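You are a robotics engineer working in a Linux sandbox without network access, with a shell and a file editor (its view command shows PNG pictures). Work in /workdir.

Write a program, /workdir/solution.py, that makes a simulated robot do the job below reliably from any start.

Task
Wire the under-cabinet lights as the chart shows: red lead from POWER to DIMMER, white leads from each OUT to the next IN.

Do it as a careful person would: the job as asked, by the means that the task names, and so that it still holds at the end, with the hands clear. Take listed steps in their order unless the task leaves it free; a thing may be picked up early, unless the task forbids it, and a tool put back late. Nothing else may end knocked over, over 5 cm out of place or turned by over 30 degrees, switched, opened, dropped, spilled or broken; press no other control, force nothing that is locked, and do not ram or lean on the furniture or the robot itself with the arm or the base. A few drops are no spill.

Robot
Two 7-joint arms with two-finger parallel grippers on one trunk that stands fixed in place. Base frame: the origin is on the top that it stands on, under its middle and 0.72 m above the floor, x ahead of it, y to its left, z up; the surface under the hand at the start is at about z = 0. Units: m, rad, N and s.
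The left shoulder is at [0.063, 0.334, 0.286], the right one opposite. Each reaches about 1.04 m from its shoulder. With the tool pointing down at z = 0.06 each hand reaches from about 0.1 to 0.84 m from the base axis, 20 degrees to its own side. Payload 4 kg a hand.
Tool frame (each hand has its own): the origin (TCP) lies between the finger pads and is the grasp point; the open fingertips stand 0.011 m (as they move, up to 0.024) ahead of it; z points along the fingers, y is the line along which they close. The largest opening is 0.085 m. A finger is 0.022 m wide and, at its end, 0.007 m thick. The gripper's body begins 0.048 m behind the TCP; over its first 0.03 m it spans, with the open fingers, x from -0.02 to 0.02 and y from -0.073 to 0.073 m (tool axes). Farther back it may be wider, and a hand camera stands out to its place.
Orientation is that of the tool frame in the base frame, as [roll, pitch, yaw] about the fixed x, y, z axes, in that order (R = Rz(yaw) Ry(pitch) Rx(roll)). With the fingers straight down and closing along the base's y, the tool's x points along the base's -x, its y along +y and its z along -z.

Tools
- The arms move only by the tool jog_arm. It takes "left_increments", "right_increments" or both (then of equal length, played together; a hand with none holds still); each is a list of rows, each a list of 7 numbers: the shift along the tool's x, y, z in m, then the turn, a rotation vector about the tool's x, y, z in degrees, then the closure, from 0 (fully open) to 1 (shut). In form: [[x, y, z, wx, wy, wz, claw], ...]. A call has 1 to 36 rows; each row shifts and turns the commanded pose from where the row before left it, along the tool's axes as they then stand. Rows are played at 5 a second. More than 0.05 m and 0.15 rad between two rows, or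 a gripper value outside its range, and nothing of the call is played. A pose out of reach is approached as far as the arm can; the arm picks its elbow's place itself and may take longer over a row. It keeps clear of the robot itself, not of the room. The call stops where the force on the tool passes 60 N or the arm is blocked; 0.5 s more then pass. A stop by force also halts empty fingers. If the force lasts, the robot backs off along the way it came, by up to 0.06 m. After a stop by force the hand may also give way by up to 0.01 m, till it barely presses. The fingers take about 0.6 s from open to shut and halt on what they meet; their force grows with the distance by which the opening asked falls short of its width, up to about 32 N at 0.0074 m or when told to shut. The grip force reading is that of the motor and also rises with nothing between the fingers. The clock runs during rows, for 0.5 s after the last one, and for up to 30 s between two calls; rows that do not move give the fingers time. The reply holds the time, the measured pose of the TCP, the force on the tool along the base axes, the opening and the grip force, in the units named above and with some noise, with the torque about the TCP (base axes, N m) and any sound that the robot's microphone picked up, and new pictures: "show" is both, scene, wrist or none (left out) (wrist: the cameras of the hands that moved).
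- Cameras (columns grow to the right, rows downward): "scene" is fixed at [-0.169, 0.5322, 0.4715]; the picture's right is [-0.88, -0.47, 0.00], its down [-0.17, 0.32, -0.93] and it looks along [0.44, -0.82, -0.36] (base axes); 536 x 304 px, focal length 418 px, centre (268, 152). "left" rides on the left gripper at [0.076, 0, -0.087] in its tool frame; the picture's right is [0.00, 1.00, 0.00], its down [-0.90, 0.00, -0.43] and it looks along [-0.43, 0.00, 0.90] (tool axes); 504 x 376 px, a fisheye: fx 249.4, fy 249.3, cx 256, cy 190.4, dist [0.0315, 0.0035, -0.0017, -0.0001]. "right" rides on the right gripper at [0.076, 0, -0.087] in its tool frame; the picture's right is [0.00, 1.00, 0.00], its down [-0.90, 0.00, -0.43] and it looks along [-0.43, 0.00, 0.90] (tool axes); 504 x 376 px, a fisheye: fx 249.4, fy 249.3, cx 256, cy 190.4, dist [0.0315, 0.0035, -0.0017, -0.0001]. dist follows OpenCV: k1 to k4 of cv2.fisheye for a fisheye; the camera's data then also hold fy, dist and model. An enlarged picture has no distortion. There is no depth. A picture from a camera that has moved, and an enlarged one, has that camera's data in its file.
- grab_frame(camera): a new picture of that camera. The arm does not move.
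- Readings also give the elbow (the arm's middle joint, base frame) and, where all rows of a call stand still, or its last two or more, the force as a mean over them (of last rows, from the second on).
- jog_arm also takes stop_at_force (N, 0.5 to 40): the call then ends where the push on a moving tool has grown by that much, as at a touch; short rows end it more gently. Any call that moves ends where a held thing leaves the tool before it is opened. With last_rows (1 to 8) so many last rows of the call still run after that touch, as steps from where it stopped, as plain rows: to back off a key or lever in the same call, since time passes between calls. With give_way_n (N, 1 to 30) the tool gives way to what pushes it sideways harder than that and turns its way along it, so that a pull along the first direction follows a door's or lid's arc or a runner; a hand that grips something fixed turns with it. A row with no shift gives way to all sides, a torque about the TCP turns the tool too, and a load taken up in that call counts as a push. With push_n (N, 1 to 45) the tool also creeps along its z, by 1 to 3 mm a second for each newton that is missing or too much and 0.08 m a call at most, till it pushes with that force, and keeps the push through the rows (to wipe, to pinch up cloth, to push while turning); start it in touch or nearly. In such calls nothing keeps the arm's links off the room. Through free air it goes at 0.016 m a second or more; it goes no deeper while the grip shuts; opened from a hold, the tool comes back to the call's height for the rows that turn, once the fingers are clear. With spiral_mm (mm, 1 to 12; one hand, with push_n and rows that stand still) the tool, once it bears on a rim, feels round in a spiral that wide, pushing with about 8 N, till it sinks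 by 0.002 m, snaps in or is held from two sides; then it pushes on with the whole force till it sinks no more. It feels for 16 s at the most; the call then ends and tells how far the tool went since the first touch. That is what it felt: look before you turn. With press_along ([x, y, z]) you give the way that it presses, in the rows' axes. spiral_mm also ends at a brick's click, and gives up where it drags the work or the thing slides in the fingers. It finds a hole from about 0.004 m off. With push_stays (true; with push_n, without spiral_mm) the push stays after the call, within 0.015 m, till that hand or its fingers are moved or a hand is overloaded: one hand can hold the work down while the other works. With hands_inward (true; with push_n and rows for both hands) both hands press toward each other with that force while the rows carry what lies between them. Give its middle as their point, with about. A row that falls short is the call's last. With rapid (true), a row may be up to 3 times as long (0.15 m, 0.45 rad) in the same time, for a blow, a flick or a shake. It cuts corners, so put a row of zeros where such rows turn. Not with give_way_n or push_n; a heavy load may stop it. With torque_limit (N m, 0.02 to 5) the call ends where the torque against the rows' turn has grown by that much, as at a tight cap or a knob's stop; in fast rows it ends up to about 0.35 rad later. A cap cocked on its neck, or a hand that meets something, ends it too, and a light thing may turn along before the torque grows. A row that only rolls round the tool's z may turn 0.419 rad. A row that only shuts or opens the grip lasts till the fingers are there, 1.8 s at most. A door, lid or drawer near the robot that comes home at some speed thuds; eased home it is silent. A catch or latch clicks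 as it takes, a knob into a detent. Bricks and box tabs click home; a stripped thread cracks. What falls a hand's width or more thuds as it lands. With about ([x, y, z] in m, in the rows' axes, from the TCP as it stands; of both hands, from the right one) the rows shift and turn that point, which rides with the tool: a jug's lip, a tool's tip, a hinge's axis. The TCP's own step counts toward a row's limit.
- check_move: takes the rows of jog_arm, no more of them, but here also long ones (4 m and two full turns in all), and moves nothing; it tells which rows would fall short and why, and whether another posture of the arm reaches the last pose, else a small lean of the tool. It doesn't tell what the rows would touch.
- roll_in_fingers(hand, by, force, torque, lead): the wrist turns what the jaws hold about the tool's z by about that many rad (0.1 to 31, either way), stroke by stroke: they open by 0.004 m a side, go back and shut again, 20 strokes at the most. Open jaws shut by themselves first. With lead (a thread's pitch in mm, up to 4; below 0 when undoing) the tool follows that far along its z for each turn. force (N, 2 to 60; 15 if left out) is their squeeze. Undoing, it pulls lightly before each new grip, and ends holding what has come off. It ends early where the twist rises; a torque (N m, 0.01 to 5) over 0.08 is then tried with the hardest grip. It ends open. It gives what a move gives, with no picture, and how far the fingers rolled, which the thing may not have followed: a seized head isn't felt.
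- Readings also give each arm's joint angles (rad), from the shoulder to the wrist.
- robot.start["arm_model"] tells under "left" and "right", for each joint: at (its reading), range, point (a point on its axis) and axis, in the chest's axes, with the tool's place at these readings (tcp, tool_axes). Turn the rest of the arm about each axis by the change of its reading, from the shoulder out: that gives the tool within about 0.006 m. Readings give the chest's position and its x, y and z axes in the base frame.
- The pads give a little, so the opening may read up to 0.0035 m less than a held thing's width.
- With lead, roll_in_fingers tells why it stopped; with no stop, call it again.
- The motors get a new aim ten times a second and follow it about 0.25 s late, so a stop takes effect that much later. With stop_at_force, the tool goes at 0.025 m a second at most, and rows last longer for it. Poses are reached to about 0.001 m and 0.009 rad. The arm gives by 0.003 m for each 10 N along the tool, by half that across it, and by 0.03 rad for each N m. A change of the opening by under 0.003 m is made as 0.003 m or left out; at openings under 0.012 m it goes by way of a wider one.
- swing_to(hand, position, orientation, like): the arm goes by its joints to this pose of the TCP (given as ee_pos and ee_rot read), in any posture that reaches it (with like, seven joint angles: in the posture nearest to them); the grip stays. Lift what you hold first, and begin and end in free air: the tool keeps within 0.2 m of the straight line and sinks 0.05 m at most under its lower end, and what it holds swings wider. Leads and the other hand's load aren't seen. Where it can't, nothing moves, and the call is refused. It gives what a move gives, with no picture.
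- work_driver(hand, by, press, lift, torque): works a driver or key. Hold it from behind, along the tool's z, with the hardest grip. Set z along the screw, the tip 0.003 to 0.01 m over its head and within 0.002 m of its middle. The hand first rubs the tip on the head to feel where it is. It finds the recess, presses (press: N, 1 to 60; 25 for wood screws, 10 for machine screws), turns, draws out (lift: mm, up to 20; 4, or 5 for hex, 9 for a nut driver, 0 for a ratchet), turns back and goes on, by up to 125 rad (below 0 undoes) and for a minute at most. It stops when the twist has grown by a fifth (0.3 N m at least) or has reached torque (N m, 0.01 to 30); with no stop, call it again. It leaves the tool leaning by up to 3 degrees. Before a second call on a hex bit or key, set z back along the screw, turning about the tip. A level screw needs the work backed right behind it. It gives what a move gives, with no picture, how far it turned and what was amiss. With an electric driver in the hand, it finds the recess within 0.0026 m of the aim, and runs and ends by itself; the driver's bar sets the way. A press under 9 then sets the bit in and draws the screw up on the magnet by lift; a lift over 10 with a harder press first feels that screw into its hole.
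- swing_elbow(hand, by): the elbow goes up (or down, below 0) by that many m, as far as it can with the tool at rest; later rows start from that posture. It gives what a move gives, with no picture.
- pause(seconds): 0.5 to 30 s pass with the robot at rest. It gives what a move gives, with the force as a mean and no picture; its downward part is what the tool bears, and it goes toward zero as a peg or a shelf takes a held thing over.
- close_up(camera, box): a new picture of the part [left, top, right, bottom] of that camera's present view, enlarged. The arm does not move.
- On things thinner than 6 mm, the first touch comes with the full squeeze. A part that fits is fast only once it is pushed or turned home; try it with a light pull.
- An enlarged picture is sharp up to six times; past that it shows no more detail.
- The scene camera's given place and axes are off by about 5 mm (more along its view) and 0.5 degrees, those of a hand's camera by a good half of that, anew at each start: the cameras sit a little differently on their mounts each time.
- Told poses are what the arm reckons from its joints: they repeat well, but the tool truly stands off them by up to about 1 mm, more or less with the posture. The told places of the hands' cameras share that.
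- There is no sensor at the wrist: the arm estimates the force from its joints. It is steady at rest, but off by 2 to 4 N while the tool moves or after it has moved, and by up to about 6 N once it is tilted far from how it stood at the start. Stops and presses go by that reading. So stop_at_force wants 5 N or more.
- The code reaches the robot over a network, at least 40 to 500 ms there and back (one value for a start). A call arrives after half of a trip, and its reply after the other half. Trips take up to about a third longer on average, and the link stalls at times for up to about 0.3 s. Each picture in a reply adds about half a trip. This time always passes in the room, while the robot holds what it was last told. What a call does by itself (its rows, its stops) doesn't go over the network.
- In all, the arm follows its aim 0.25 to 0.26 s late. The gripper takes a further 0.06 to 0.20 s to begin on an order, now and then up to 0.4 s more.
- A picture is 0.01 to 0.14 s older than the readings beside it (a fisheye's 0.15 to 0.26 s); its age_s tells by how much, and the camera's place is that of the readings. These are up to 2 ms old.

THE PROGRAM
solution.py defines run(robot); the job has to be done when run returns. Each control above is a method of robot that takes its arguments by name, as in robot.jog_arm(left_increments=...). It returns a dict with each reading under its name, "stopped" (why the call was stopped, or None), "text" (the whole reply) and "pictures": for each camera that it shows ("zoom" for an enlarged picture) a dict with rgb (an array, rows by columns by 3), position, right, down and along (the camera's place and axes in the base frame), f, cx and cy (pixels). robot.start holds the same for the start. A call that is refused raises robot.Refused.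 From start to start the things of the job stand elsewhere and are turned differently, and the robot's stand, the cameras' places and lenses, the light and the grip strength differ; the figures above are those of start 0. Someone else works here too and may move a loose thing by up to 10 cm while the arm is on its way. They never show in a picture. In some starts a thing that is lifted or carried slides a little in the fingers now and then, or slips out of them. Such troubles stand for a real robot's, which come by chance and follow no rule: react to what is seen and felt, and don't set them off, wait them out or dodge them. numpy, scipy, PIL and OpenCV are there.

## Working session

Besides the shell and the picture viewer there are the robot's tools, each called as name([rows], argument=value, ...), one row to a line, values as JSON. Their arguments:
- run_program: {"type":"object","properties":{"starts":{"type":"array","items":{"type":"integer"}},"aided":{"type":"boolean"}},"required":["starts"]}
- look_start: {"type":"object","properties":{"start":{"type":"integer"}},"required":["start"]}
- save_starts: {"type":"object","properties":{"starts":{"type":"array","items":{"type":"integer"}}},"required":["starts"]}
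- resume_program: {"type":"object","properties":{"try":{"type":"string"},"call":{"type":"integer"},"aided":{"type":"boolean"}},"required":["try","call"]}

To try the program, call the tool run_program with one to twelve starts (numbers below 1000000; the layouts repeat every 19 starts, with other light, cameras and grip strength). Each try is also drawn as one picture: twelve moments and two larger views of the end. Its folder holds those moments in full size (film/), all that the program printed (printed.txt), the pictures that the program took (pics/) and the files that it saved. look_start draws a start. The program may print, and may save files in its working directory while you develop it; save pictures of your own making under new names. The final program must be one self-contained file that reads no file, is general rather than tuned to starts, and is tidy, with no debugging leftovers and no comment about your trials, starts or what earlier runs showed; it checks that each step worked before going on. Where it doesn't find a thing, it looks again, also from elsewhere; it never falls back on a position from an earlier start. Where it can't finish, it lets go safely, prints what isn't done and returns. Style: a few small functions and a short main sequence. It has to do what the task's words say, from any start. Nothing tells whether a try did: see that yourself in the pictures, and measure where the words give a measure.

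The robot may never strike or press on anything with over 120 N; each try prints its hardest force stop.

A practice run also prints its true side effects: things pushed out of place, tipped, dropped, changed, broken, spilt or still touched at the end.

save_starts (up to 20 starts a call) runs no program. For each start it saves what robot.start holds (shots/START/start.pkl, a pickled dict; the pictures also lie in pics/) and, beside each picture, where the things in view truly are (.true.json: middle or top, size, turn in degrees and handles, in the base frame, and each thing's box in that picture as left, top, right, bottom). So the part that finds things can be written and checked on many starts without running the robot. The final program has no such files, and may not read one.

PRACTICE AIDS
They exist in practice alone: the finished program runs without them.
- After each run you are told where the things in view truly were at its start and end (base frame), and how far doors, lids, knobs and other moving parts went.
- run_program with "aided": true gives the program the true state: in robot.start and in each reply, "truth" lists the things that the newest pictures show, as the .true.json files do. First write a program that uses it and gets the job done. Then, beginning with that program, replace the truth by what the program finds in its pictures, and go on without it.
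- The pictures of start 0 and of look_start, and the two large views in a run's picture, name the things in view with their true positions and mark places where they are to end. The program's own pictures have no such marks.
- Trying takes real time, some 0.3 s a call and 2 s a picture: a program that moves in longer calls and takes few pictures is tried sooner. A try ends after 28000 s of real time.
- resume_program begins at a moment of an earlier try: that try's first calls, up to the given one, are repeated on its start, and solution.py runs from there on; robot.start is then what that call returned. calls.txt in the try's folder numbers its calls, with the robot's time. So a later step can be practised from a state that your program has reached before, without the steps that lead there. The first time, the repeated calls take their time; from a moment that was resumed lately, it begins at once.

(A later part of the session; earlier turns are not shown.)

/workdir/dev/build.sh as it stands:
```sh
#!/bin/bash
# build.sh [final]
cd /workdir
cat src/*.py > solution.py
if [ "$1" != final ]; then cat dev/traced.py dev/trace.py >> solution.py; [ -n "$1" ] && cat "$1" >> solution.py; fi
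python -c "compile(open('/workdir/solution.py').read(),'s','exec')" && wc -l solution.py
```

run_program(starts=[240,241,242,243,244,245,246,247,248,249,250,251])

```text
start 240: the program ran to its end; ended at 578 s after 353 calls; force stops 0; side effects: none; picture: runs/050_start240/film.png
truly, at the start (base frame, m): red lead middle [0.754, 0.005, 0.003]; red plug middle [0.622, 0.017, 0.007], turned 54.0 degrees; red plug middle [0.885, -0.006, 0.007], turned 70.0 degrees; white lead middle [0.29, 0.045, 0.005]; white plug middle [0.163, 0.06, 0.007], turned -26.0 degrees; white plug middle [0.418, 0.019, 0.007], turned 0.0 degrees; white lead middle [0.318, 0.043, 0.003]; white plug middle [0.191, 0.005, 0.007], turned -156.0 degrees; white plug middle [0.448, 0.07, 0.007], turned -156.0 degrees; white lead middle [0.71, 0.112, 0.003]; white plug middle [0.58, 0.134, 0.007], turned 59.0 degrees; white plug middle [0.84, 0.091, 0.007], turned 42.0 degrees; wiring chart middle [0.68, 0.28, 0.133], turned 4.0 degrees
truly, at the end (base frame, m): red lead middle [0.347, -0.184, 0.013]; red plug middle [0.382, -0.116, 0.025], turned 81.0 degrees; red plug middle [0.296, -0.112, 0.025], turned 150.0 degrees; white lead middle [0.617, -0.197, 0.013]; white plug middle [0.651, -0.128, 0.025], turned 70.0 degrees; white plug middle [0.57, -0.125, 0.025], turned -178.0 degrees; white lead middle [0.754, -0.203, 0.014]; white plug middle [0.786, -0.134, 0.025], turned -3.0 degrees; white plug middle [0.705, -0.131, 0.025], turned 177.0 degrees; white lead middle [0.487, -0.188, 0.016]; white plug middle [0.436, -0.118, 0.025], turned 15.0 degrees; white plug middle [0.517, -0.122, 0.025], turned 154.0 degrees

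start 241: the program ran to its end; ended at 1128 s after 569 calls; force stops 0; side effects: none; picture: runs/050_start241/film.png
truly, at the start (base frame, m): red lead middle [0.349, -0.372, 0.003]; red plug middle [0.332, -0.241, 0.007], turned -24.0 degrees; red plug middle [0.366, -0.503, 0.007], turned -8.0 degrees; white lead middle [0.267, 0.043, 0.003]; white plug middle [0.237, 0.171, 0.007], turned -8.0 degrees; white plug middle [0.298, -0.085, 0.007], turned -25.0 degrees; white lead middle [0.326, 0.022, 0.003]; white plug middle [0.305, 0.152, 0.007], turned -12.0 degrees; white plug middle [0.348, -0.108, 0.007], turned -29.0 degrees; white lead middle [0.393, -0.355, 0.003]; white plug middle [0.372, -0.225, 0.007], turned -12.0 degrees; white plug middle [0.415, -0.485, 0.007], turned -29.0 degrees; wiring chart middle [0.499, 0.006, 0.133], turned -87.0 degrees
truly, at the end (base frame, m): red lead middle [0.084, -0.004, 0.038]; red plug middle [0.127, 0.071, 0.025], turned 69.0 degrees; red plug middle [0.141, -0.014, 0.026], turned -4.0 degrees; white lead middle [0.091, -0.128, 0.013]; white plug middle [0.151, -0.066, 0.025], turned 141.0 degrees; white plug middle [0.165, -0.146, 0.025], turned 160.0 degrees; white lead middle [0.153, -0.253, 0.053]; white plug middle [0.174, -0.199, 0.026], turned -92.0 degrees; white plug middle [0.188, -0.279, 0.026], turned 30.0 degrees; white lead middle [0.136, -0.391, 0.013]; white plug middle [0.197, -0.332, 0.025], turned -104.0 degrees; white plug middle [0.211, -0.412, 0.025], turned -81.0 degrees

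start 242: the program ran to its end; ended at 569 s after 349 calls; force stops 0; side effects: none; picture: runs/050_start242/film.png
truly, at the start (base frame, m): red lead middle [0.732, 0.019, 0.003]; red plug middle [0.602, 0.043, 0.007], turned 49.0 degrees; red plug middle [0.862, -0.004, 0.007], turned 65.0 degrees; white lead middle [0.378, 0.038, 0.003]; white plug middle [0.247, 0.056, 0.007], turned 60.0 degrees; white plug middle [0.508, 0.021, 0.007], turned 43.0 degrees; white lead middle [0.414, 0.101, 0.003]; white plug middle [0.282, 0.107, 0.007], turned 66.0 degrees; white plug middle [0.545, 0.095, 0.007], turned 49.0 degrees; white lead middle [0.797, 0.059, 0.003]; white plug middle [0.666, 0.069, 0.007], turned 64.0 degrees; white plug middle [0.928, 0.05, 0.007], turned 47.0 degrees; wiring chart middle [0.614, 0.264, 0.133], turned -20.0 degrees
truly, at the end (base frame, m): red lead middle [0.378, -0.16, 0.016]; red plug middle [0.324, -0.091, 0.025], turned -31.0 degrees; red plug middle [0.41, -0.099, 0.025], turned 105.0 degrees; white lead middle [0.643, -0.189, 0.013]; white plug middle [0.679, -0.123, 0.025], turned -117.0 degrees; white plug middle [0.598, -0.116, 0.025], turned 60.0 degrees; white lead middle [0.778, -0.202, 0.014]; white plug middle [0.732, -0.128, 0.025], turned -6.0 degrees; white plug middle [0.813, -0.135, 0.025], turned 171.0 degrees; white lead middle [0.511, -0.176, 0.015]; white plug middle [0.464, -0.104, 0.025], turned 18.0 degrees; white plug middle [0.544, -0.111, 0.025], turned 73.0 degrees

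start 243: the program ran to its end; ended at 623 s after 366 calls; force stops 0; side effects: none; picture: runs/050_start243/film.png
truly, at the start (base frame, m): red lead middle [0.67, -0.021, 0.003]; red plug middle [0.543, 0.016, 0.007], turned 43.0 degrees; red plug middle [0.796, -0.059, 0.007], turned 58.0 degrees; white lead middle [0.248, 0.071, 0.003]; white plug middle [0.125, 0.119, 0.007], turned 47.0 degrees; white plug middle [0.371, 0.023, 0.007], turned 30.0 degrees; white lead middle [0.348, 0.092, 0.003]; white plug middle [0.22, 0.122, 0.007], turned 55.0 degrees; white plug middle [0.477, 0.063, 0.007], turned 38.0 degrees; white lead middle [0.702, 0.061, 0.003]; white plug middle [0.571, 0.079, 0.007], turned 60.0 degrees; white plug middle [0.832, 0.043, 0.007], turned 44.0 degrees; wiring chart middle [0.533, 0.25, 0.133], turned -18.0 degrees
truly, at the end (base frame, m): red lead middle [0.254, -0.162, 0.01]; red plug middle [0.216, -0.083, 0.024], turned 78.0 degrees; red plug middle [0.3, -0.1, 0.024], turned -26.0 degrees; white lead middle [0.394, -0.187, 0.015]; white plug middle [0.433, -0.126, 0.025], turned -72.0 degrees; white plug middle [0.354, -0.11, 0.025], turned -95.0 degrees; white lead middle [0.652, -0.242, 0.013]; white plug middle [0.618, -0.163, 0.025], turned -4.0 degrees; white plug middle [0.698, -0.179, 0.025], turned 142.0 degrees; white lead middle [0.522, -0.215, 0.013]; white plug middle [0.566, -0.153, 0.024], turned 91.0 degrees; white plug middle [0.486, -0.137, 0.025], turned -95.0 degrees

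start 244: the program ran to its end; ended at 591 s after 360 calls; force stops 0; side effects: none; picture: runs/050_start244/film.png
truly, at the start (base frame, m): red lead middle [0.345, -0.045, 0.003]; red plug middle [0.476, -0.034, 0.007], turned -116.0 degrees; red plug middle [0.214, -0.056, 0.007], turned -100.0 degrees; white lead middle [0.754, -0.034, 0.003]; white plug middle [0.885, -0.031, 0.007], turned -110.0 degrees; white plug middle [0.622, -0.038, 0.007], turned -127.0 degrees; white lead middle [0.729, -0.082, 0.003]; white plug middle [0.861, -0.076, 0.007], turned -109.0 degrees; white plug middle [0.598, -0.088, 0.007], turned -126.0 degrees; white lead middle [0.404, -0.114, 0.003]; white plug middle [0.529, -0.074, 0.007], turned -94.0 degrees; white plug middle [0.278, -0.155, 0.007], turned -111.0 degrees; wiring chart middle [0.704, -0.21, 0.133], turned 180.0 degrees
truly, at the end (base frame, m): red lead middle [0.751, 0.174, 0.012]; red plug middle [0.808, 0.126, 0.025], turned 3.0 degrees; red plug middle [0.722, 0.124, 0.025], turned -179.0 degrees; white lead middle [0.495, 0.162, 0.014]; white plug middle [0.533, 0.12, 0.025], turned -167.0 degrees; white plug middle [0.453, 0.118, 0.025], turned -104.0 degrees; white lead middle [0.348, 0.186, 0.013]; white plug middle [0.318, 0.115, 0.025], turned 148.0 degrees; white plug middle [0.398, 0.117, 0.025], turned -149.0 degrees; white lead middle [0.61, 0.186, 0.014]; white plug middle [0.587, 0.121, 0.025], turned -178.0 degrees; white plug middle [0.668, 0.123, 0.025], turned 174.0 degrees
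setback: no plug is to be seen that a hand can take to its socket

start 245: the program ran to its end; ended at 873 s after 480 calls; force stops 0; side effects: none; picture: runs/050_start245/film.png
truly, at the start (base frame, m): red lead middle [0.277, -0.161, 0.003]; red plug middle [0.307, -0.033, 0.007], turned -44.0 degrees; red plug middle [0.248, -0.289, 0.007], turned -28.0 degrees; white lead middle [0.379, 0.246, 0.003]; white plug middle [0.426, 0.369, 0.007], turned -43.0 degrees; white plug middle [0.331, 0.123, 0.007], turned -60.0 degrees; white lead middle [0.424, 0.236, 0.003]; white plug middle [0.464, 0.361, 0.007], turned -40.0 degrees; white plug middle [0.384, 0.11, 0.007], turned -57.0 degrees; white lead middle [0.337, -0.123, 0.003]; white plug middle [0.377, 0.003, 0.007], turned -39.0 degrees; white plug middle [0.298, -0.249, 0.007], turned -56.0 degrees; wiring chart middle [0.541, -0.028, 0.133], turned -103.0 degrees
truly, at the end (base frame, m): red lead middle [0.174, 0.258, 0.017]; red plug middle [0.242, 0.303, 0.026], turned 176.0 degrees; red plug middle [0.221, 0.22, 0.024], turned -108.0 degrees; white lead middle [0.064, -0.125, 0.012]; white plug middle [0.144, -0.095, 0.025], turned -13.0 degrees; white plug middle [0.124, -0.173, 0.026], turned -14.0 degrees; white lead middle [0.111, -0.024, 0.019]; white plug middle [0.156, -0.043, 0.025], turned -168.0 degrees; white plug middle [0.176, 0.036, 0.025], turned 77.0 degrees; white lead middle [0.13, 0.129, 0.013]; white plug middle [0.188, 0.089, 0.024], turned -27.0 degrees; white plug middle [0.209, 0.167, 0.025], turned 57.0 degrees

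start 246: the program ran to its end; ended at 1092 s after 540 calls; force stops 0; side effects: none; picture: runs/050_start246/film.png
truly, at the start (base frame, m): red lead middle [0.319, -0.393, 0.003]; red plug middle [0.293, -0.264, 0.007], turned -19.0 degrees; red plug middle [0.346, -0.522, 0.007], turned -3.0 degrees; white lead middle [0.296, -0.062, 0.003]; white plug middle [0.293, 0.07, 0.007], turned -20.0 degrees; white plug middle [0.3, -0.193, 0.007], turned -37.0 degrees; white lead middle [0.368, 0.003, 0.003]; white plug middle [0.404, 0.129, 0.007], turned -37.0 degrees; white plug middle [0.333, -0.125, 0.007], turned -54.0 degrees; white lead middle [0.364, -0.337, 0.003]; white plug middle [0.339, -0.208, 0.007], turned -11.0 degrees; white plug middle [0.389, -0.467, 0.007], turned -28.0 degrees; wiring chart middle [0.501, -0.217, 0.133], turned -84.0 degrees
truly, at the end (base frame, m): red lead middle [0.105, 0.02, 0.062]; red plug middle [0.124, 0.057, 0.025], turned 151.0 degrees; red plug middle [0.134, -0.028, 0.025], turned 84.0 degrees; white lead middle [0.076, -0.14, 0.013]; white plug middle [0.14, -0.082, 0.025], turned 159.0 degrees; white plug middle [0.149, -0.162, 0.025], turned 59.0 degrees; white lead middle [0.159, -0.256, 0.051]; white plug middle [0.156, -0.216, 0.025], turned -83.0 degrees; white plug middle [0.164, -0.296, 0.026], turned 84.0 degrees; white lead middle [0.106, -0.403, 0.012]; white plug middle [0.171, -0.35, 0.025], turned 97.0 degrees; white plug middle [0.18, -0.43, 0.025], turned -83.0 degrees

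start 247: the program ran to its end; ended at 1118 s after 555 calls; force stops 0; side effects: none; picture: runs/050_start247/film.png
truly, at the start (base frame, m): red lead middle [0.319, -0.402, 0.003]; red plug middle [0.299, -0.272, 0.007], turned -22.0 degrees; red plug middle [0.339, -0.532, 0.007], turned -6.0 degrees; white lead middle [0.238, 0.029, 0.003]; white plug middle [0.212, 0.158, 0.007], turned -10.0 degrees; white plug middle [0.264, -0.101, 0.007], turned -27.0 degrees; white lead middle [0.336, -0.031, 0.003]; white plug middle [0.343, 0.1, 0.007], turned -25.0 degrees; white plug middle [0.329, -0.163, 0.007], turned -42.0 degrees; white lead middle [0.372, -0.357, 0.003]; white plug middle [0.343, -0.228, 0.007], turned -9.0 degrees; white plug middle [0.401, -0.485, 0.007], turned -26.0 degrees; wiring chart middle [0.509, -0.156, 0.133], turned -95.0 degrees
truly, at the end (base frame, m): red lead middle [0.076, -0.021, 0.031]; red plug middle [0.109, -0.042, 0.025], turned -89.0 degrees; red plug middle [0.098, 0.043, 0.025], turned 52.0 degrees; white lead middle [0.127, -0.269, 0.064]; white plug middle [0.144, -0.31, 0.025], turned -83.0 degrees; white plug middle [0.134, -0.23, 0.025], turned -41.0 degrees; white lead middle [0.087, -0.419, 0.012]; white plug middle [0.151, -0.363, 0.025], turned 97.0 degrees; white plug middle [0.162, -0.444, 0.025], turned -82.0 degrees; white lead middle [0.054, -0.155, 0.013]; white plug middle [0.117, -0.096, 0.025], turned -83.0 degrees; white plug middle [0.127, -0.176, 0.025], turned 118.0 degrees

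start 248: the program ran to its end; ended at 980 s after 510 calls; force stops 0; side effects: none; picture: runs/050_start248/film.png
truly, at the start (base frame, m): red lead middle [0.292, -0.383, 0.003]; red plug middle [0.286, -0.251, 0.007], turned -29.0 degrees; red plug middle [0.297, -0.514, 0.007], turned -13.0 degrees; white lead middle [0.292, -0.034, 0.003]; white plug middle [0.295, 0.098, 0.007], turned -23.0 degrees; white plug middle [0.29, -0.166, 0.007], turned -40.0 degrees; white lead middle [0.393, -0.108, 0.003]; white plug middle [0.392, 0.023, 0.007], turned -21.0 degrees; white plug middle [0.395, -0.24, 0.007], turned -38.0 degrees; white lead middle [0.345, -0.326, 0.003]; white plug middle [0.34, -0.194, 0.007], turned -20.0 degrees; white plug middle [0.349, -0.458, 0.007], turned -37.0 degrees; wiring chart middle [0.553, -0.201, 0.133], turned -80.0 degrees
truly, at the end (base frame, m): red lead middle [0.12, -0.022, 0.05]; red plug middle [0.148, 0.03, 0.024], turned -3.0 degrees; red plug middle [0.15, -0.056, 0.026], turned -3.0 degrees; white lead middle [0.083, -0.162, 0.014]; white plug middle [0.153, -0.191, 0.025], turned -94.0 degrees; white plug middle [0.152, -0.11, 0.025], turned 111.0 degrees; white lead middle [0.086, -0.427, 0.011]; white plug middle [0.156, -0.379, 0.024], turned 81.0 degrees; white plug middle [0.158, -0.46, 0.024], turned -99.0 degrees; white lead middle [0.133, -0.284, 0.064]; white plug middle [0.154, -0.245, 0.025], turned -89.0 degrees; white plug middle [0.155, -0.326, 0.025], turned 90.0 degrees

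start 249: the program ran to its end; ended at 2391 s after 1259 calls; force stops 0; side effects: undercab white2 lead is still touched; picture: runs/050_start249/film.png
truly, at the start (base frame, m): red lead middle [0.3, -0.405, 0.003]; red plug middle [0.299, -0.273, 0.007], turned -30.0 degrees; red plug middle [0.302, -0.536, 0.007], turned -14.0 degrees; white lead middle [0.264, -0.07, 0.003]; white plug middle [0.264, 0.062, 0.007], turned -22.0 degrees; white plug middle [0.264, -0.202, 0.007], turned -39.0 degrees; white lead middle [0.325, -0.038, 0.003]; white plug middle [0.33, 0.094, 0.007], turned -24.0 degrees; white plug middle [0.32, -0.17, 0.007], turned -41.0 degrees; white lead middle [0.347, -0.442, 0.003]; white plug middle [0.351, -0.31, 0.007], turned -23.0 degrees; white plug middle [0.344, -0.573, 0.007], turned -40.0 degrees; wiring chart middle [0.508, -0.227, 0.133], turned -83.0 degrees
truly, at the end (base frame, m): red lead middle [0.057, -0.063, 0.013]; red plug middle [0.125, -0.086, 0.024], turned -21.0 degrees; red plug middle [0.118, 0.0, 0.026], turned 9.0 degrees; white lead middle [0.067, -0.199, 0.019]; white plug middle [0.136, -0.22, 0.025], turned -86.0 degrees; white plug middle [0.13, -0.14, 0.025], turned 94.0 degrees; white lead middle [0.066, -0.407, 0.011]; white plug middle [-0.027, -0.48, 0.009], turned -100.0 degrees; white plug middle [0.136, -0.308, 0.008], turned 105.0 degrees; white lead middle [0.085, -0.348, 0.029]; white plug middle [0.0, -0.352, 0.007], turned 50.0 degrees; white plug middle [0.141, -0.274, 0.025], turned 103.0 degrees
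and can take to its socket
setback: no plug is to be seen that a hand can take to its socket
setback: no plug is to be seen that a hand can take to its socket
setback: the right arm did not get through: stopped (right hand): the held thing left the tool; the commanded pose is now the measured one
setback: the right arm did not get through: stopped (right hand): the held thing left the tool; the commanded pose is now the measured one
setback: no plug is to be seen that a hand can take to its socket
setback: no plug is to be seen that a hand can take to its socket
setback: no plug is to be seen that a hand can take to its socket
setback: no plug is to be seen that a hand can take to its socket
setback: no plug is to be seen that a hand can take to its socket
setback: no plug is to be seen that a hand can take to its socket
setback: the left arm did not get through: None
setback: the left arm did not get through: None
setback: the left arm did not get through: stopped (left hand): the held thing left the tool; the commanded pose is now the measured one
setback: the right arm did not get through: stopped (right hand): the held thing left the tool; the commanded pose is now the measured one
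setback: a plug has come out again
setback: no plug is to be seen that a hand can take to its socket
setback: swing_to was refused: it found no way there; nothing moved
setback: no hand can get at the cable
setback: no plug is to be seen that a hand can take to its socket
setback: no hand can get at the cable
setback: no plug is to be seen that a hand can take to its socket
setback: no hand can get at the cable
setback: no plug is to be seen that a hand can take to its socket
setback: no plug is to be seen that a hand can take to its socket
setback: no plug is to be seen that a hand can take to its socket
setback: no plug is to be seen that a hand can take to its socket
setback: no plug is to be seen that a hand can take to its socket
setback: no plug is to be seen that a hand can take to its socket
setback: no plug is to be seen that a hand can take to its socket
setback: no plug is to be seen that a hand can take to its socket
setback: no plug is to be seen that a hand can take to its socket
setback: no plug is to be seen that a hand can take to its socket
setback: no plug is to be seen that a hand can take to its socket
setback: no plug is to be seen that a hand can take to its socket
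not done: the white lead from 1 OUT to 2 IN
not done: the white lead from 2 OUT to 3 IN

start 250: the program ran to its end; ended at 1356 s after 623 calls; force stops 0; side effects: none; picture: runs/050_start250/film.png
truly, at the start (base frame, m): red lead middle [0.353, -0.326, 0.003]; red plug middle [0.336, -0.196, 0.007], turned -23.0 degrees; red plug middle [0.37, -0.457, 0.007], turned -7.0 degrees; white lead middle [0.29, 0.039, 0.003]; white plug middle [0.262, 0.167, 0.007], turned -9.0 degrees; white plug middle [0.319, -0.09, 0.007], turned -26.0 degrees; white lead middle [0.287, 0.152, 0.003]; white plug middle [0.226, 0.269, 0.007], turned 5.0 degrees; white plug middle [0.347, 0.035, 0.007], turned -12.0 degrees; white lead middle [0.4, -0.209, 0.003]; white plug middle [0.366, -0.082, 0.007], turned -6.0 degrees; white plug middle [0.436, -0.336, 0.007], turned -23.0 degrees; wiring chart middle [0.52, -0.031, 0.133], turned -73.0 degrees
truly, at the end (base frame, m): red lead middle [0.097, 0.011, 0.034]; red plug middle [0.146, 0.01, 0.025], turned 178.0 degrees; red plug middle [0.13, 0.095, 0.025], turned -79.0 degrees; white lead middle [0.153, -0.338, 0.024]; white plug middle [0.224, -0.387, 0.024], turned -68.0 degrees; white plug middle [0.209, -0.307, 0.025], turned 103.0 degrees; white lead middle [0.122, -0.231, 0.017]; white plug middle [0.198, -0.254, 0.025], turned -1.0 degrees; white plug middle [0.183, -0.175, 0.025], turned 129.0 degrees; white lead middle [0.097, -0.103, 0.013]; white plug middle [0.157, -0.042, 0.025], turned -174.0 degrees; white plug middle [0.172, -0.122, 0.025], turned 62.0 degrees
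setback: the fingers do not get round the plug
setback: the fingers do not get round the plug
setback: the fingers do not get round the plug
setback: the fingers do not get round the plug

start 251: the program ran to its end; ended at 899 s after 492 calls; force stops 0; side effects: none; picture: runs/050_start251/film.png
truly, at the start (base frame, m): red lead middle [0.422, -0.135, 0.003]; red plug middle [0.341, -0.031, 0.007], turned 7.0 degrees; red plug middle [0.503, -0.239, 0.007], turned 23.0 degrees; white lead middle [0.224, 0.147, 0.003]; white plug middle [0.144, 0.251, 0.007], turned 16.0 degrees; white plug middle [0.304, 0.042, 0.007], turned -1.0 degrees; white lead middle [0.282, 0.146, 0.003]; white plug middle [0.209, 0.255, 0.007], turned 12.0 degrees; white plug middle [0.356, 0.037, 0.007], turned -5.0 degrees; white lead middle [0.495, -0.09, 0.003]; white plug middle [0.415, 0.014, 0.007], turned 16.0 degrees; white plug middle [0.576, -0.194, 0.007], turned -1.0 degrees; wiring chart middle [0.493, 0.139, 0.133], turned -49.0 degrees
truly, at the end (base frame, m): red lead middle [0.069, 0.059, 0.059]; red plug middle [0.059, 0.096, 0.026], turned -179.0 degrees; red plug middle [0.113, 0.028, 0.025], turned -37.0 degrees; white lead middle [0.123, -0.097, 0.013]; white plug middle [0.196, -0.078, 0.025], turned -55.0 degrees; white plug middle [0.146, -0.014, 0.025], turned -77.0 degrees; white lead middle [0.212, -0.204, 0.018]; white plug middle [0.28, -0.184, 0.025], turned -46.0 degrees; white plug middle [0.229, -0.12, 0.025], turned -151.0 degrees; white lead middle [0.287, -0.308, 0.013]; white plug middle [0.313, -0.226, 0.025], turned 46.0 degrees; white plug middle [0.363, -0.29, 0.025], turned 43.0 degrees
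```

```bash
cd /workdir; head -20 runs/050_start249/printed.txt; cat dev/traced.py dev/trace.py dev/lg.sh dev/sv.py dev/sl.py dev/mkx.py dev/revive.py
```

```text
setback: a plug has come out again
setback: swing_to was refused: it found no way there; nothing moved
setback: something is in the way before the socket
setback: something is in the way before the socket
setback: no plug is to be seen that a hand can take to its socket
setback: no hand can get at the cable
setback: no hand can get at the cable
setback: no hand can get at the cable
setback: no hand can get at the cable
setback: no plug is to be seen that a hand can take to its socket
setback: no plug is to be seen that a hand can take to its socket
setback: no plug is to be seen that a hand can take to its socket
setback: no plug is to be seen that a hand can take to its socket
setback: no plug is to be seen that a hand can take to its socket
setback: no plug is to be seen that a hand can take to its socket
setback: the right arm did not get through: stopped (right hand): the held thing left the tool; the commanded pose is now the measured one
setback: the right arm did not get through: stopped (right hand): the held thing left the tool; the commanded pose is now the measured one
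setback: no plug is to be seen that a hand can take to its socket
setback: no plug is to be seen that a hand can take to its socket
setback: no plug is to be seen that a hand can take to its socket

TRACED = "survey look_over look_round look_for_tail measure_plug best_plan take carry_lead plug_in let_go wiring_order give_back fold_away finish_lead drag trace_lead lay_anew check_seats wire press_again".split()


# ================================================================ development tracing (not part of the final program)
import pickle as _pickle, time as _time, traceback as _traceback
np.set_printoptions(precision=4, suppress=True, linewidth=200)
_log = open("log.txt", "w", buffering=1)
_count = [0]


def _say(*a):
    print(*a, file=_log)


def _short(r):
    return " | ".join(l for l in r["text"].split("\n") if not l.startswith(("left", "right", "chest", "t:")))[:330]


_call = Worker.call


def _traced(self, name, **kw):
    try:
        r = _call(self, name, **kw)
    except Setback as e:
        _count[0] += 1
        _say(_count[0], "REFUSED", name, kw, e)
        raise
    _count[0] += 1
    h = kw.get("hand") or kw.get("camera") or ("left" if "left_increments" in kw else "right" if "right_increments" in kw else None)
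    st = self.state
    if name in ("grab_frame", "close_up"):
        p = r["pictures"]["zoom" if name == "close_up" else h]
        room = self.room
        _pickle.dump(dict(p=p, hand=h, st={k: v for k, v in st.items() if k not in ("pictures", "text")}, mount=self.mount[h],
                          rail=room and room.rail, chart=room and room.chart, plugged=room and set(room.plugged), step=list(_stack)),
                     open(f"v{_count[0]:03d}.pkl", "wb"))
        _say(_count[0], name, h)
    elif name == "swing_to":
        _say(_count[0], f"t{st['t']:.0f} swing", h[0], st[h + "_ee_pos"], np.round(kw["like"], 2).tolist(), "dq", round(float(np.abs(self.joints(h) - kw["like"]).max()), 2), st[h + "_wrist_force"], st[h + "_width"], _short(r))
    elif _quiet[0]:
        pass
    elif name == "jog_arm":
        _say(_count[0], f"t{st['t']:.0f} jog", h[0], len(kw[h + "_increments"]), {k: v for k, v in kw.items() if "incr" not in k and k != "press_along"}, st[h + "_ee_pos"], np.round(self.joints(h), 2).tolist(), st[h + "_wrist_force"], st[h + "_width"], _short(r))
    elif name != "pause":
        _say(_count[0], name, _short(r))
    return r


Worker.call = _traced
_stack = []


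def _describe(x):
    if isinstance(x, Plan):
        g = x.grip
        return f"[{x.cost:.1f} {x.hand} {x.socket} side{GRIPS[g][0]} lean{np.degrees(GRIPS[g][1]):.0f} roll{np.degrees(APPROACHES[x.approach][0]):.0f} gap{APPROACHES[x.approach][1]} plug{_describe(x.plug)}]"
    if isinstance(x, np.ndarray) and x.shape == (4, 4):
        if _worker and _worker[0].room and abs(x[2, 2] - 1) < 0.3:
            y = inverse(_worker[0].room.rail) @ x
            return f"(u{y[0, 3]:.4f} v{y[1, 3]:.4f} z{y[2, 3]:.4f} h{np.degrees(heading(y)):.0f} p{-np.degrees(np.arcsin(y[2, 0])):.0f})"
        return str(unpose(x))
    if isinstance(x, (list, tuple)):
        return "[" + " ".join(_describe(y) for y in x[:8]) + "]"
    if isinstance(x, float):
        return f"{x:.2f}"
    return str(x) if isinstance(x, (str, int, bool)) or x is None else "."


_worker = []


def _wrap(name):
    f = globals()[name]

    def g(*a, **k):
        if a and isinstance(a[0], Worker):
            _worker[:] = [a[0]]
        _stack.append(name)
        _say(">>", name, *[_describe(x) for x in a if isinstance(x, (Plan, str, int))])
        t = _time.process_time()
        try:
            out = f(*a, **k)
        except Setback as e:
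            _say("!!", name, e)
            raise
        finally:
            _stack.pop()
        _say("<<", name, _describe(out), f"cpu {_time.process_time() - t:.1f}")
        return out
    globals()[name] = g


for _name in TRACED:
    if _name in globals():
        _wrap(_name)
_adjust = adjust


def adjust(rail, sightings):
    place, mounts = _adjust(rail, sightings)
    _say("   adjust", place[:3, 3], round(np.degrees(heading(place)), 2), [(1000 * unpose(m)).round(1).tolist() for m in mounts.values()],
         "resid", [(1000 * unpose(inverse(place) @ t @ mounts[h] @ inverse(t) @ s)).round(1).tolist() for h, t, s, _ in sightings[-3:]])
    return place, mounts


_fit = fit_outline


def fit_outline(view, image, parts, guess, *a, **k):
    out = _fit(view, image, parts, guess, *a, **k)
    _say("   fit", "modules" if parts is MODULE_PARTS else "plug", round(float(out[2]), 2), (1000 * unpose(inverse(guess) @ out[0])).round(1).tolist(), "z", round(1000 * out[0][2, 3], 1), "pitch", round(-57.3 * out[0][2, 0], 1))
    return out


_is_seated = is_seated


def is_seated(*a):
    out = _is_seated(*a)
    _say("   seat", int(out))
    return out


_follow = follow_cable


def follow_cable(room, misfit, sockets):
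    line = _follow(room, misfit, sockets)
    colour = "red" if set(sockets) & {"POWER OUT", "DIMMER IN"} else "white"
    _pickle.dump((line, colour, sockets), open(f"line{_count[0]:03d}.pkl", "wb"))
    g = room.robot_distance(line, room.working)
    _say("   line", _count[0], sockets, "gap", round(1000 * g.min(), 1), "at", g.argmin(), "misfit", round(float(misfit(line).mean()), 2), (1000 * apply(inverse(room.rail), line[3::5])).round().astype(int).tolist())
    return line


_press = press


def press(worker, plan, grip, home, **kw):
    curve, rows, hand = [], worker.rows, plan.hand

    def spy(*a, **k):
        out = rows(*a, **k)
        d = 1000 * unpose(inverse(home) @ worker.tool(hand) @ inverse(grip))
        curve.append((d, home[:3, :3].T @ worker.state[hand + "_wrist_force"], "snap" in worker.heard))
        return out
    _say("   press from", (1000 * unpose(inverse(home) @ worker.tool(hand) @ inverse(grip))).round(1))
    worker.rows = spy
    _quiet[0] = True
    try:
        return _press(worker, plan, grip, home, **kw)
    finally:
        _quiet[0] = False
        del worker.rows
        _say("   press", _count[0], " ".join(f"{d[0]:.1f}:{-f[0]:.0f}{'*' * s}" for d, f, s in curve), "pitch", [int(d[4]) for d, _, _ in curve], "end", curve[-1][0].round(1), curve[-1][1].round(1))


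_quiet = [False]
_run = run


def run(robot):
    try:
        _run(robot)
    except Exception:
        print(_traceback.format_exc()[-900:])
    w = _worker[0]
    print("END t", w.state["t"], "calls", _count[0], "plugged", w.room and len(w.room.plugged))
#!/bin/bash
# lg.sh RUN_startN : log without swings
grep -v "swing\|grab\|close_up\|fit \|trace_lead\|let_go\|>> best\|>> measure" /workdir/runs/$1/log.txt | sed 's/\[[-0-9., ]\{30,\}\] \[/[/' | cut -c1-${2:-230}
# sv.py RUN n n n ... : sheet of the pictures with these call numbers
exec(open('/workdir/dev/ld.py').read())
ims=[];S=int(os.environ.get("S",420))
args=sys.argv[1:];run=None
for a in args:
    if '_' in a: run=a;continue
    d=pickle.load(open(f'/workdir/runs/{run}/v{int(a):03d}.pkl','rb'))
    im=np.ascontiguousarray(d['p']['rgb']).copy()
    k=S/max(im.shape[:2]) if d['p'].get('model')!='fisheye' else S/504
    im=cv2.resize(im,None,fx=k,fy=k,interpolation=cv2.INTER_AREA)
    cv2.putText(im,f"{run[4:]}:{a} {d['step'][-1] if d['step'] else ''}",(5,18),0,0.55,(255,255,0),2);ims.append(im)
sheet(ims,min(int(os.environ.get("C",4)),len(ims)))
# sl.py RUN... : traced cables drawn on their pictures (env RE=1 traces anew, env V=views to show)
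exec(open('/workdir/dev/ld.py').read())
ims=[];S=int(os.environ.get('S',330));V=[int(c) for c in os.environ.get('V','0123')]
for run in sys.argv[1:]:
  for f in sorted(glob.glob(f'/workdir/runs/{run.split(":")[0]}/line{(run+":*").split(":")[1]}.pkl')):
    line,col,so=pickle.load(open(f,'rb'));n=int(f[-7:-4])
    vs=[loadv(g) for g in [g for g in sorted(glob.glob(os.path.dirname(f)+'/v*.pkl')) if int(g[-7:-4])<=n][-4:]]
    room=Room(vs[0].d['rail'],{h:PARKED for h in HANDS});room.chart=vs[0].d['chart'];room.working=vs[0].hand;room.plugged=vs[0].d['plugged']
    if os.environ.get('RE'): line=follow_cable(room,cable_misfit(room,vs,col),so)
    if os.environ.get('LEN'):
        o=[]
        for CABLE in (0.18,0.192,0.204,0.216,0.228,0.24):
            l=follow_cable(room,cable_misfit(room,vs,col),so);o.append((round(float(np.mean([v.sample(cable_misfit(v,col),l[None]) for v in vs])),3),round(1000*float(length(np.diff(l,axis=0)).sum())),round(1000*float(room.robot_distance(l,'left').min()),1)))
        print(o);CABLE=0.228
    g=room.robot_distance(line,'left').min()
    for k in V:
        v=vs[k];K=S/(230 if len(so)>1 else 330);im=cv2.resize(v.rgb.astype(np.uint8),None,fx=K,fy=K,interpolation=cv2.INTER_CUBIC)
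        for u in (v.project(line)+0.5)*K-0.5: cv2.circle(im,tuple(np.round(u).astype(int).tolist()),1,(0,160,0) if col=='white' else (0,255,255),-1)
        c=(v.project(apply(room.rail,(np.mean([SOCKETS[x] for x in so]),-0.045,0.02)))*K).astype(int);im=np.pad(im,((S,S),(S,S),(0,0)))
        im=np.ascontiguousarray(im[c[1]+S//2:c[1]+S//2+S,c[0]+S//2:c[0]+S//2+S])
        cv2.putText(im,f"{f.split('/')[-2].replace('start','')}:{n} gap {g*1e3:.1f}",(3,14),0,0.5,(255,255,0),2);ims.append(im)
sheet(ims,min(len(ims),int(os.environ.get('C',6))))
# mkx.py RUN CALL 'code' : experiment file that revives a worker (w) at that moment
import sys,glob,pickle,numpy as np
run,call,code=sys.argv[1],int(sys.argv[2]),sys.argv[3]
fs=[f for f in sorted(glob.glob(f'/workdir/runs/{run}/v*.pkl'))]
d=pickle.load(open(([f for f in fs if int(f[-7:-4])>=call]+fs[-1:])[0],'rb'))
mounts={h:np.eye(4).tolist() for h in('left','right')}
for f in fs:
    e=pickle.load(open(f,'rb'));mounts[e['hand']]=e['mount'].tolist()
s=open('/workdir/dev/revive.py').read()+f'''
def run(robot):
    h=min(HANDS,key=lambda k:robot.start[k+"_ee_pos"][2])
    w=revive(robot,np.array({d['rail'].tolist()}),h,chart=np.array({d['chart'].tolist()}))
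    w.opening={{k:w.width(k) if w.width(k)>0.016 else 0 for k in HANDS}}
    w.mount={{k:np.array(m) for k,m in {mounts}.items()}};w.room.plugged={d['plugged'] or 'set()'};w.missed=[];room=w.room
    w.sightings=[(k,) for k in HANDS]
    try:
        {code}
    except Exception:
        print(_traceback.format_exc()[-400:])
    w.park()
'''
open('/workdir/dev/x.py','w').write(s)
def revive(robot, rail, h, opening=0.022, chart=None):
    w = Worker.__new__(Worker); w.robot=robot; w.state=robot.start; w.opening={k:0.085 for k in HANDS}; w.opening[h]=opening
    w.heard=""; w.mount={k:np.eye(4) for k in HANDS}; w.rng=np.random.default_rng(0); w.sightings=[]; w.stray=None; w.tried=[]; w.plans={}
    w.room=Room(rail,{k:w.joints(k) for k in HANDS}); w.room.working=h; w.room.chart=chart
    w.lens={k:View(robot.grab_frame(camera=k)["pictures"][k], w.tool(k), w.width(k), np.eye(4)) for k in HANDS}
    _worker[:]=[w]
    return w
```

View /workdir/runs/050_start249/film.png

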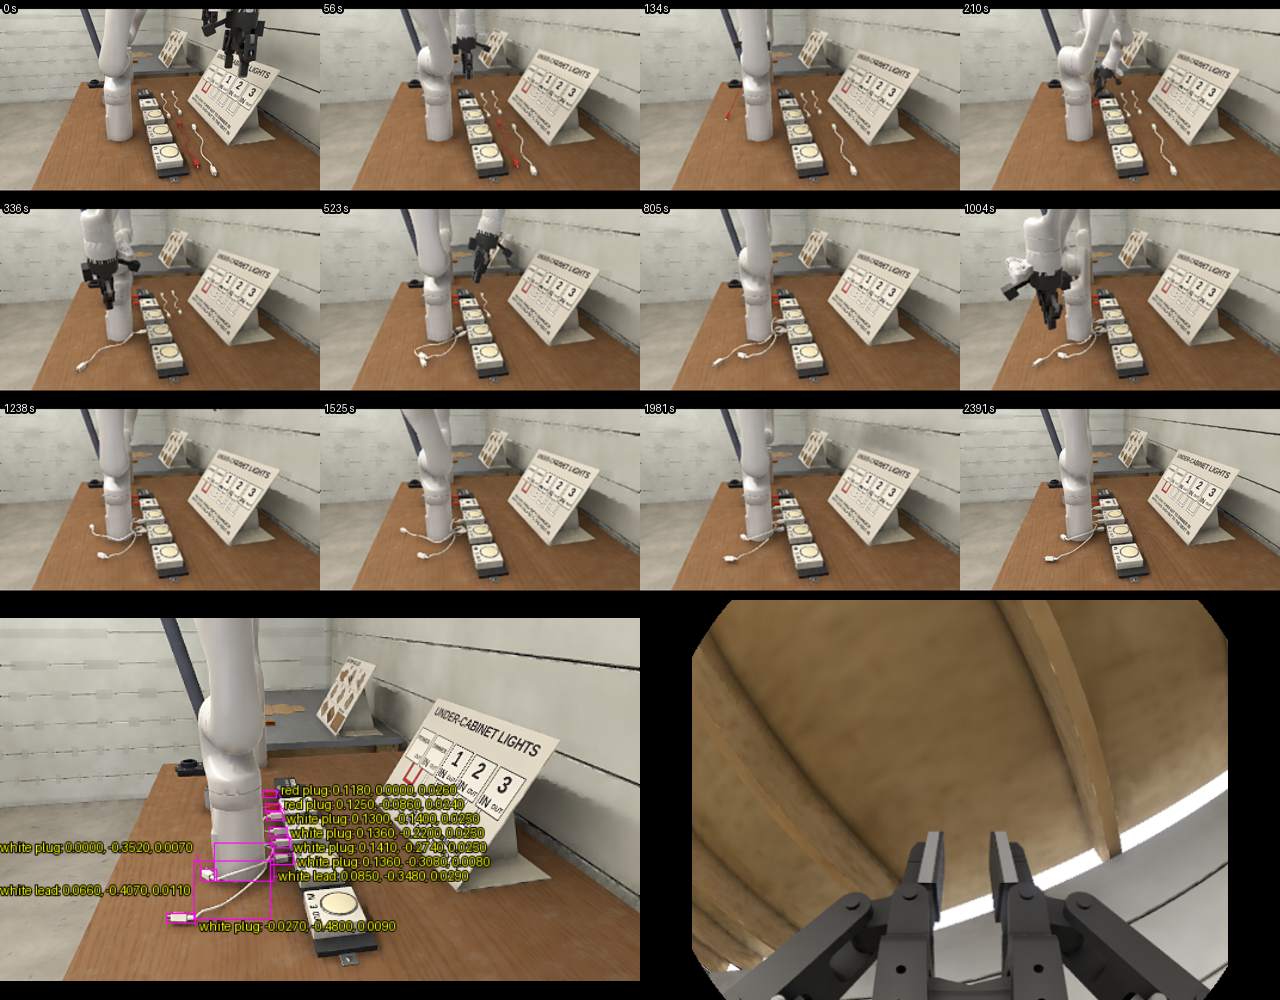

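```bash
cd /workdir && dev/build.sh && awk '{print $1,$2,$4}' runs/050_start249/calls.txt | sed -n 120,330p | awk '{printf "%s:%s(%d) ", $1, substr($3,1,2), $2} END {print ""}'; ls runs/050_start249/pics/*.png | sed -n 20,70p | xargs -n1 basename | tr '\n' ' '
```

```text
1788 solution.py
120:sw(217) 121:sw(222) 122:pa(223) 123:gr(223) 124:cl(223) 125:cl(223) 126:sw(225) 127:pa(226) 128:gr(226) 129:sw(233) 130:sw(240) 131:pa(241) 132:gr(241) 133:sw(244) 134:pa(245) 135:gr(245) 136:sw(250) 137:sw(255) 138:pa(256) 139:gr(256) 140:sw(262) 141:sw(264) 142:pa(265) 143:gr(265) 144:sw(271) 145:sw(274) 146:jo(275) 147:pa(276) 148:gr(276) 149:cl(276) 150:jo(277) 151:pa(278) 152:cl(279) 153:jo(280) 154:jo(281) 155:jo(283) 156:jo(284) 157:jo(285) 158:sw(288) 159:sw(290) 160:sw(292) 161:sw(294) 162:sw(296) 163:sw(298) 164:sw(300) 165:jo(301) 166:jo(302) 167:jo(303) 168:jo(305) 169:jo(306) 170:jo(307) 171:jo(308) 172:jo(309) 173:jo(310) 174:jo(312) 175:jo(313) 176:sw(314) 177:jo(315) 178:jo(316) 179:jo(318) 180:jo(319) 181:jo(320) 182:jo(321) 183:jo(322) 184:jo(323) 185:jo(324) 186:jo(330) 187:jo(332) 188:jo(333) 189:sw(336) 190:sw(338) 191:sw(339) 192:sw(340) 193:sw(342) 194:sw(345) 195:sw(347) 196:sw(350) 197:sw(353) 198:sw(355) 199:pa(357) 200:gr(357) 201:sw(362) 202:sw(365) 203:sw(368) 204:sw(371) 205:sw(374) 206:jo(376) 207:pa(377) 208:gr(377) 209:cl(377) 210:jo(378) 211:pa(379) 212:cl(380) 213:jo(381) 214:jo(382) 215:jo(384) 216:jo(385) 217:jo(386) 218:sw(388) 219:sw(391) 220:sw(393) 221:sw(395) 222:sw(397) 223:sw(399) 224:sw(401) 225:sw(403) 226:jo(404) 227:jo(405) 228:jo(406) 229:jo(407) 230:jo(408) 231:jo(409) 232:jo(410) 233:jo(411) 234:jo(412) 235:jo(413) 236:jo(414) 237:jo(416) 238:jo(417) 239:jo(418) 240:jo(420) 241:jo(421) 242:sw(424) 243:sw(427) 244:pa(428) 245:gr(428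) 246:sw(431) 247:sw(434) 248:sw(437) 249:pa(438) 250:gr(438) 251:sw(446) 252:sw(452) 253:pa(453) 254:gr(453) 255:sw(457) 256:sw(461) 257:jo(462) 258:pa(463) 259:gr(463) 260:cl(463) 261:jo(464) 262:pa(466) 263:cl(466) 264:jo(467) 265:jo(468) 266:jo(470) 267:jo(471) 268:jo(472) 269:sw(476) 270:sw(483) 271:sw(485) 272:sw(486) 273:sw(489) 274:jo(490) 275:jo(491) 276:jo(492) 277:jo(493) 278:jo(494) 279:jo(495) 280:jo(496) 281:jo(497) 282:jo(498) 283:jo(499) 284:jo(500) 285:jo(501) 286:jo(502) 287:jo(503) 288:jo(505) 289:jo(506) 290:jo(507) 291:sw(510) 292:sw(512) 293:sw(515) 294:sw(518) 295:sw(521) 296:sw(523) 297:pa(524) 298:gr(524) 299:sw(527) 300:sw(530) 301:sw(533) 302:pa(534) 303:gr(534) 304:sw(542) 305:sw(549) 306:pa(550) 307:gr(550) 308:sw(553) 309:sw(555) 310:sw(558) 311:sw(560) 312:pa(561) 313:gr(561) 314:sw(565) 315:sw(568) 316:jo(569) 317:pa(570) 318:gr(570) 319:cl(570) 320:jo(571) 321:pa(572) 322:cl(572) 323:jo(574) 324:jo(575) 325:jo(576) 326:jo(578) 327:jo(579) 328:sw(581) 329:sw(583) 330:sw(585) 
1013_zoom.png 1014_zoom.png 1018_left.png 1019_zoom.png 1020_zoom.png 1023_left.png 1026_left.png 1029_left.png 102_left.png 1033_left.png 1037_left.png 1038_zoom.png 1039_zoom.png 1044_left.png 1045_zoom.png 1065_right.png 1071_right.png 1075_right.png 1078_right.png 1082_right.png 1096_left.png 1097_zoom.png 1102_left.png 1107_left.png 1110_left.png 1114_left.png 1128_right.png 1134_right.png 1139_right.png 1142_right.png 1146_right.png 1153_left.png 1154_zoom.png 1159_left.png 1165_left.png 1168_left.png 1172_left.png 1179_left.png 117_right.png 1185_left.png 1189_left.png 118_zoom.png 1192_left.png 1196_left.png 1205_left.png 1206_zoom.png 1212_left.png 1217_left.png 121_zoom.png 1220_left.png 1224_left.png 
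```

run_program(starts=[249,250])

```text
start 249: the program ran to its end; ended at 1073 s after 668 calls; force stops 0; side effects: none; picture: runs/051_start249/film.png
truly, at the start (base frame, m): red lead middle [0.3, -0.405, 0.003]; red plug middle [0.299, -0.273, 0.007], turned -30.0 degrees; red plug middle [0.302, -0.536, 0.007], turned -14.0 degrees; white lead middle [0.264, -0.07, 0.003]; white plug middle [0.264, 0.062, 0.007], turned -22.0 degrees; white plug middle [0.264, -0.202, 0.007], turned -39.0 degrees; white lead middle [0.325, -0.038, 0.003]; white plug middle [0.33, 0.094, 0.007], turned -24.0 degrees; white plug middle [0.32, -0.17, 0.007], turned -41.0 degrees; white lead middle [0.347, -0.442, 0.003]; white plug middle [0.351, -0.31, 0.007], turned -23.0 degrees; white plug middle [0.344, -0.573, 0.007], turned -40.0 degrees; wiring chart middle [0.508, -0.227, 0.133], turned -83.0 degrees
truly, at the end (base frame, m): red lead middle [0.059, -0.064, 0.012]; red plug middle [0.125, -0.086, 0.024], turned -9.0 degrees; red plug middle [0.118, 0.0, 0.025], turned 121.0 degrees; white lead middle [0.064, -0.197, 0.013]; white plug middle [0.13, -0.14, 0.025], turned -83.0 degrees; white plug middle [0.136, -0.221, 0.025], turned 99.0 degrees; white lead middle [0.082, -0.456, 0.011]; white plug middle [0.145, -0.404, 0.018], turned 53.0 degrees; white plug middle [0.158, -0.49, 0.025], turned -87.0 degrees; white lead middle [0.113, -0.347, 0.03]; white plug middle [0.146, -0.355, 0.025], turned 93.0 degrees; white plug middle [0.14, -0.274, 0.025], turned 16.0 degrees
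setback: the plug does not snap in
setback: the plug does not snap in
setback: the plug does not snap in
setback: the plug does not snap in
setback: the plug does not snap in
setback: the plug does not snap in
setback: the plug does not snap in
setback: the plug does not snap in
setback: the plug does not snap in
not done: the white lead from 2 OUT to 3 IN
END t 1073.1 calls 668 plugged 8

start 250: the program ran to its end; ended at 1195 s after 560 calls; force stops 0; side effects: none; picture: runs/051_start250/film.png
truly, at the start (base frame, m): red lead middle [0.353, -0.326, 0.003]; red plug middle [0.336, -0.196, 0.007], turned -23.0 degrees; red plug middle [0.37, -0.457, 0.007], turned -7.0 degrees; white lead middle [0.29, 0.039, 0.003]; white plug middle [0.262, 0.167, 0.007], turned -9.0 degrees; white plug middle [0.319, -0.09, 0.007], turned -26.0 degrees; white lead middle [0.287, 0.152, 0.003]; white plug middle [0.226, 0.269, 0.007], turned 5.0 degrees; white plug middle [0.347, 0.035, 0.007], turned -12.0 degrees; white lead middle [0.4, -0.209, 0.003]; white plug middle [0.366, -0.082, 0.007], turned -6.0 degrees; white plug middle [0.436, -0.336, 0.007], turned -23.0 degrees; wiring chart middle [0.52, -0.031, 0.133], turned -73.0 degrees
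truly, at the end (base frame, m): red lead middle [0.093, 0.017, 0.018]; red plug middle [0.146, 0.01, 0.026], turned -156.0 degrees; red plug middle [0.13, 0.095, 0.025], turned -122.0 degrees; white lead middle [0.173, -0.34, 0.021]; white plug middle [0.224, -0.387, 0.024], turned -67.0 degrees; white plug middle [0.209, -0.307, 0.025], turned 102.0 degrees; white lead middle [0.12, -0.228, 0.014]; white plug middle [0.198, -0.254, 0.025], turned -123.0 degrees; white plug middle [0.182, -0.175, 0.024], turned -167.0 degrees; white lead middle [0.096, -0.103, 0.013]; white plug middle [0.156, -0.042, 0.024], turned 2.0 degrees; white plug middle [0.172, -0.121, 0.025], turned 52.0 degrees
setback: the fingers do not get round the plug
END t 1194.4 calls 560 plugged 8
```

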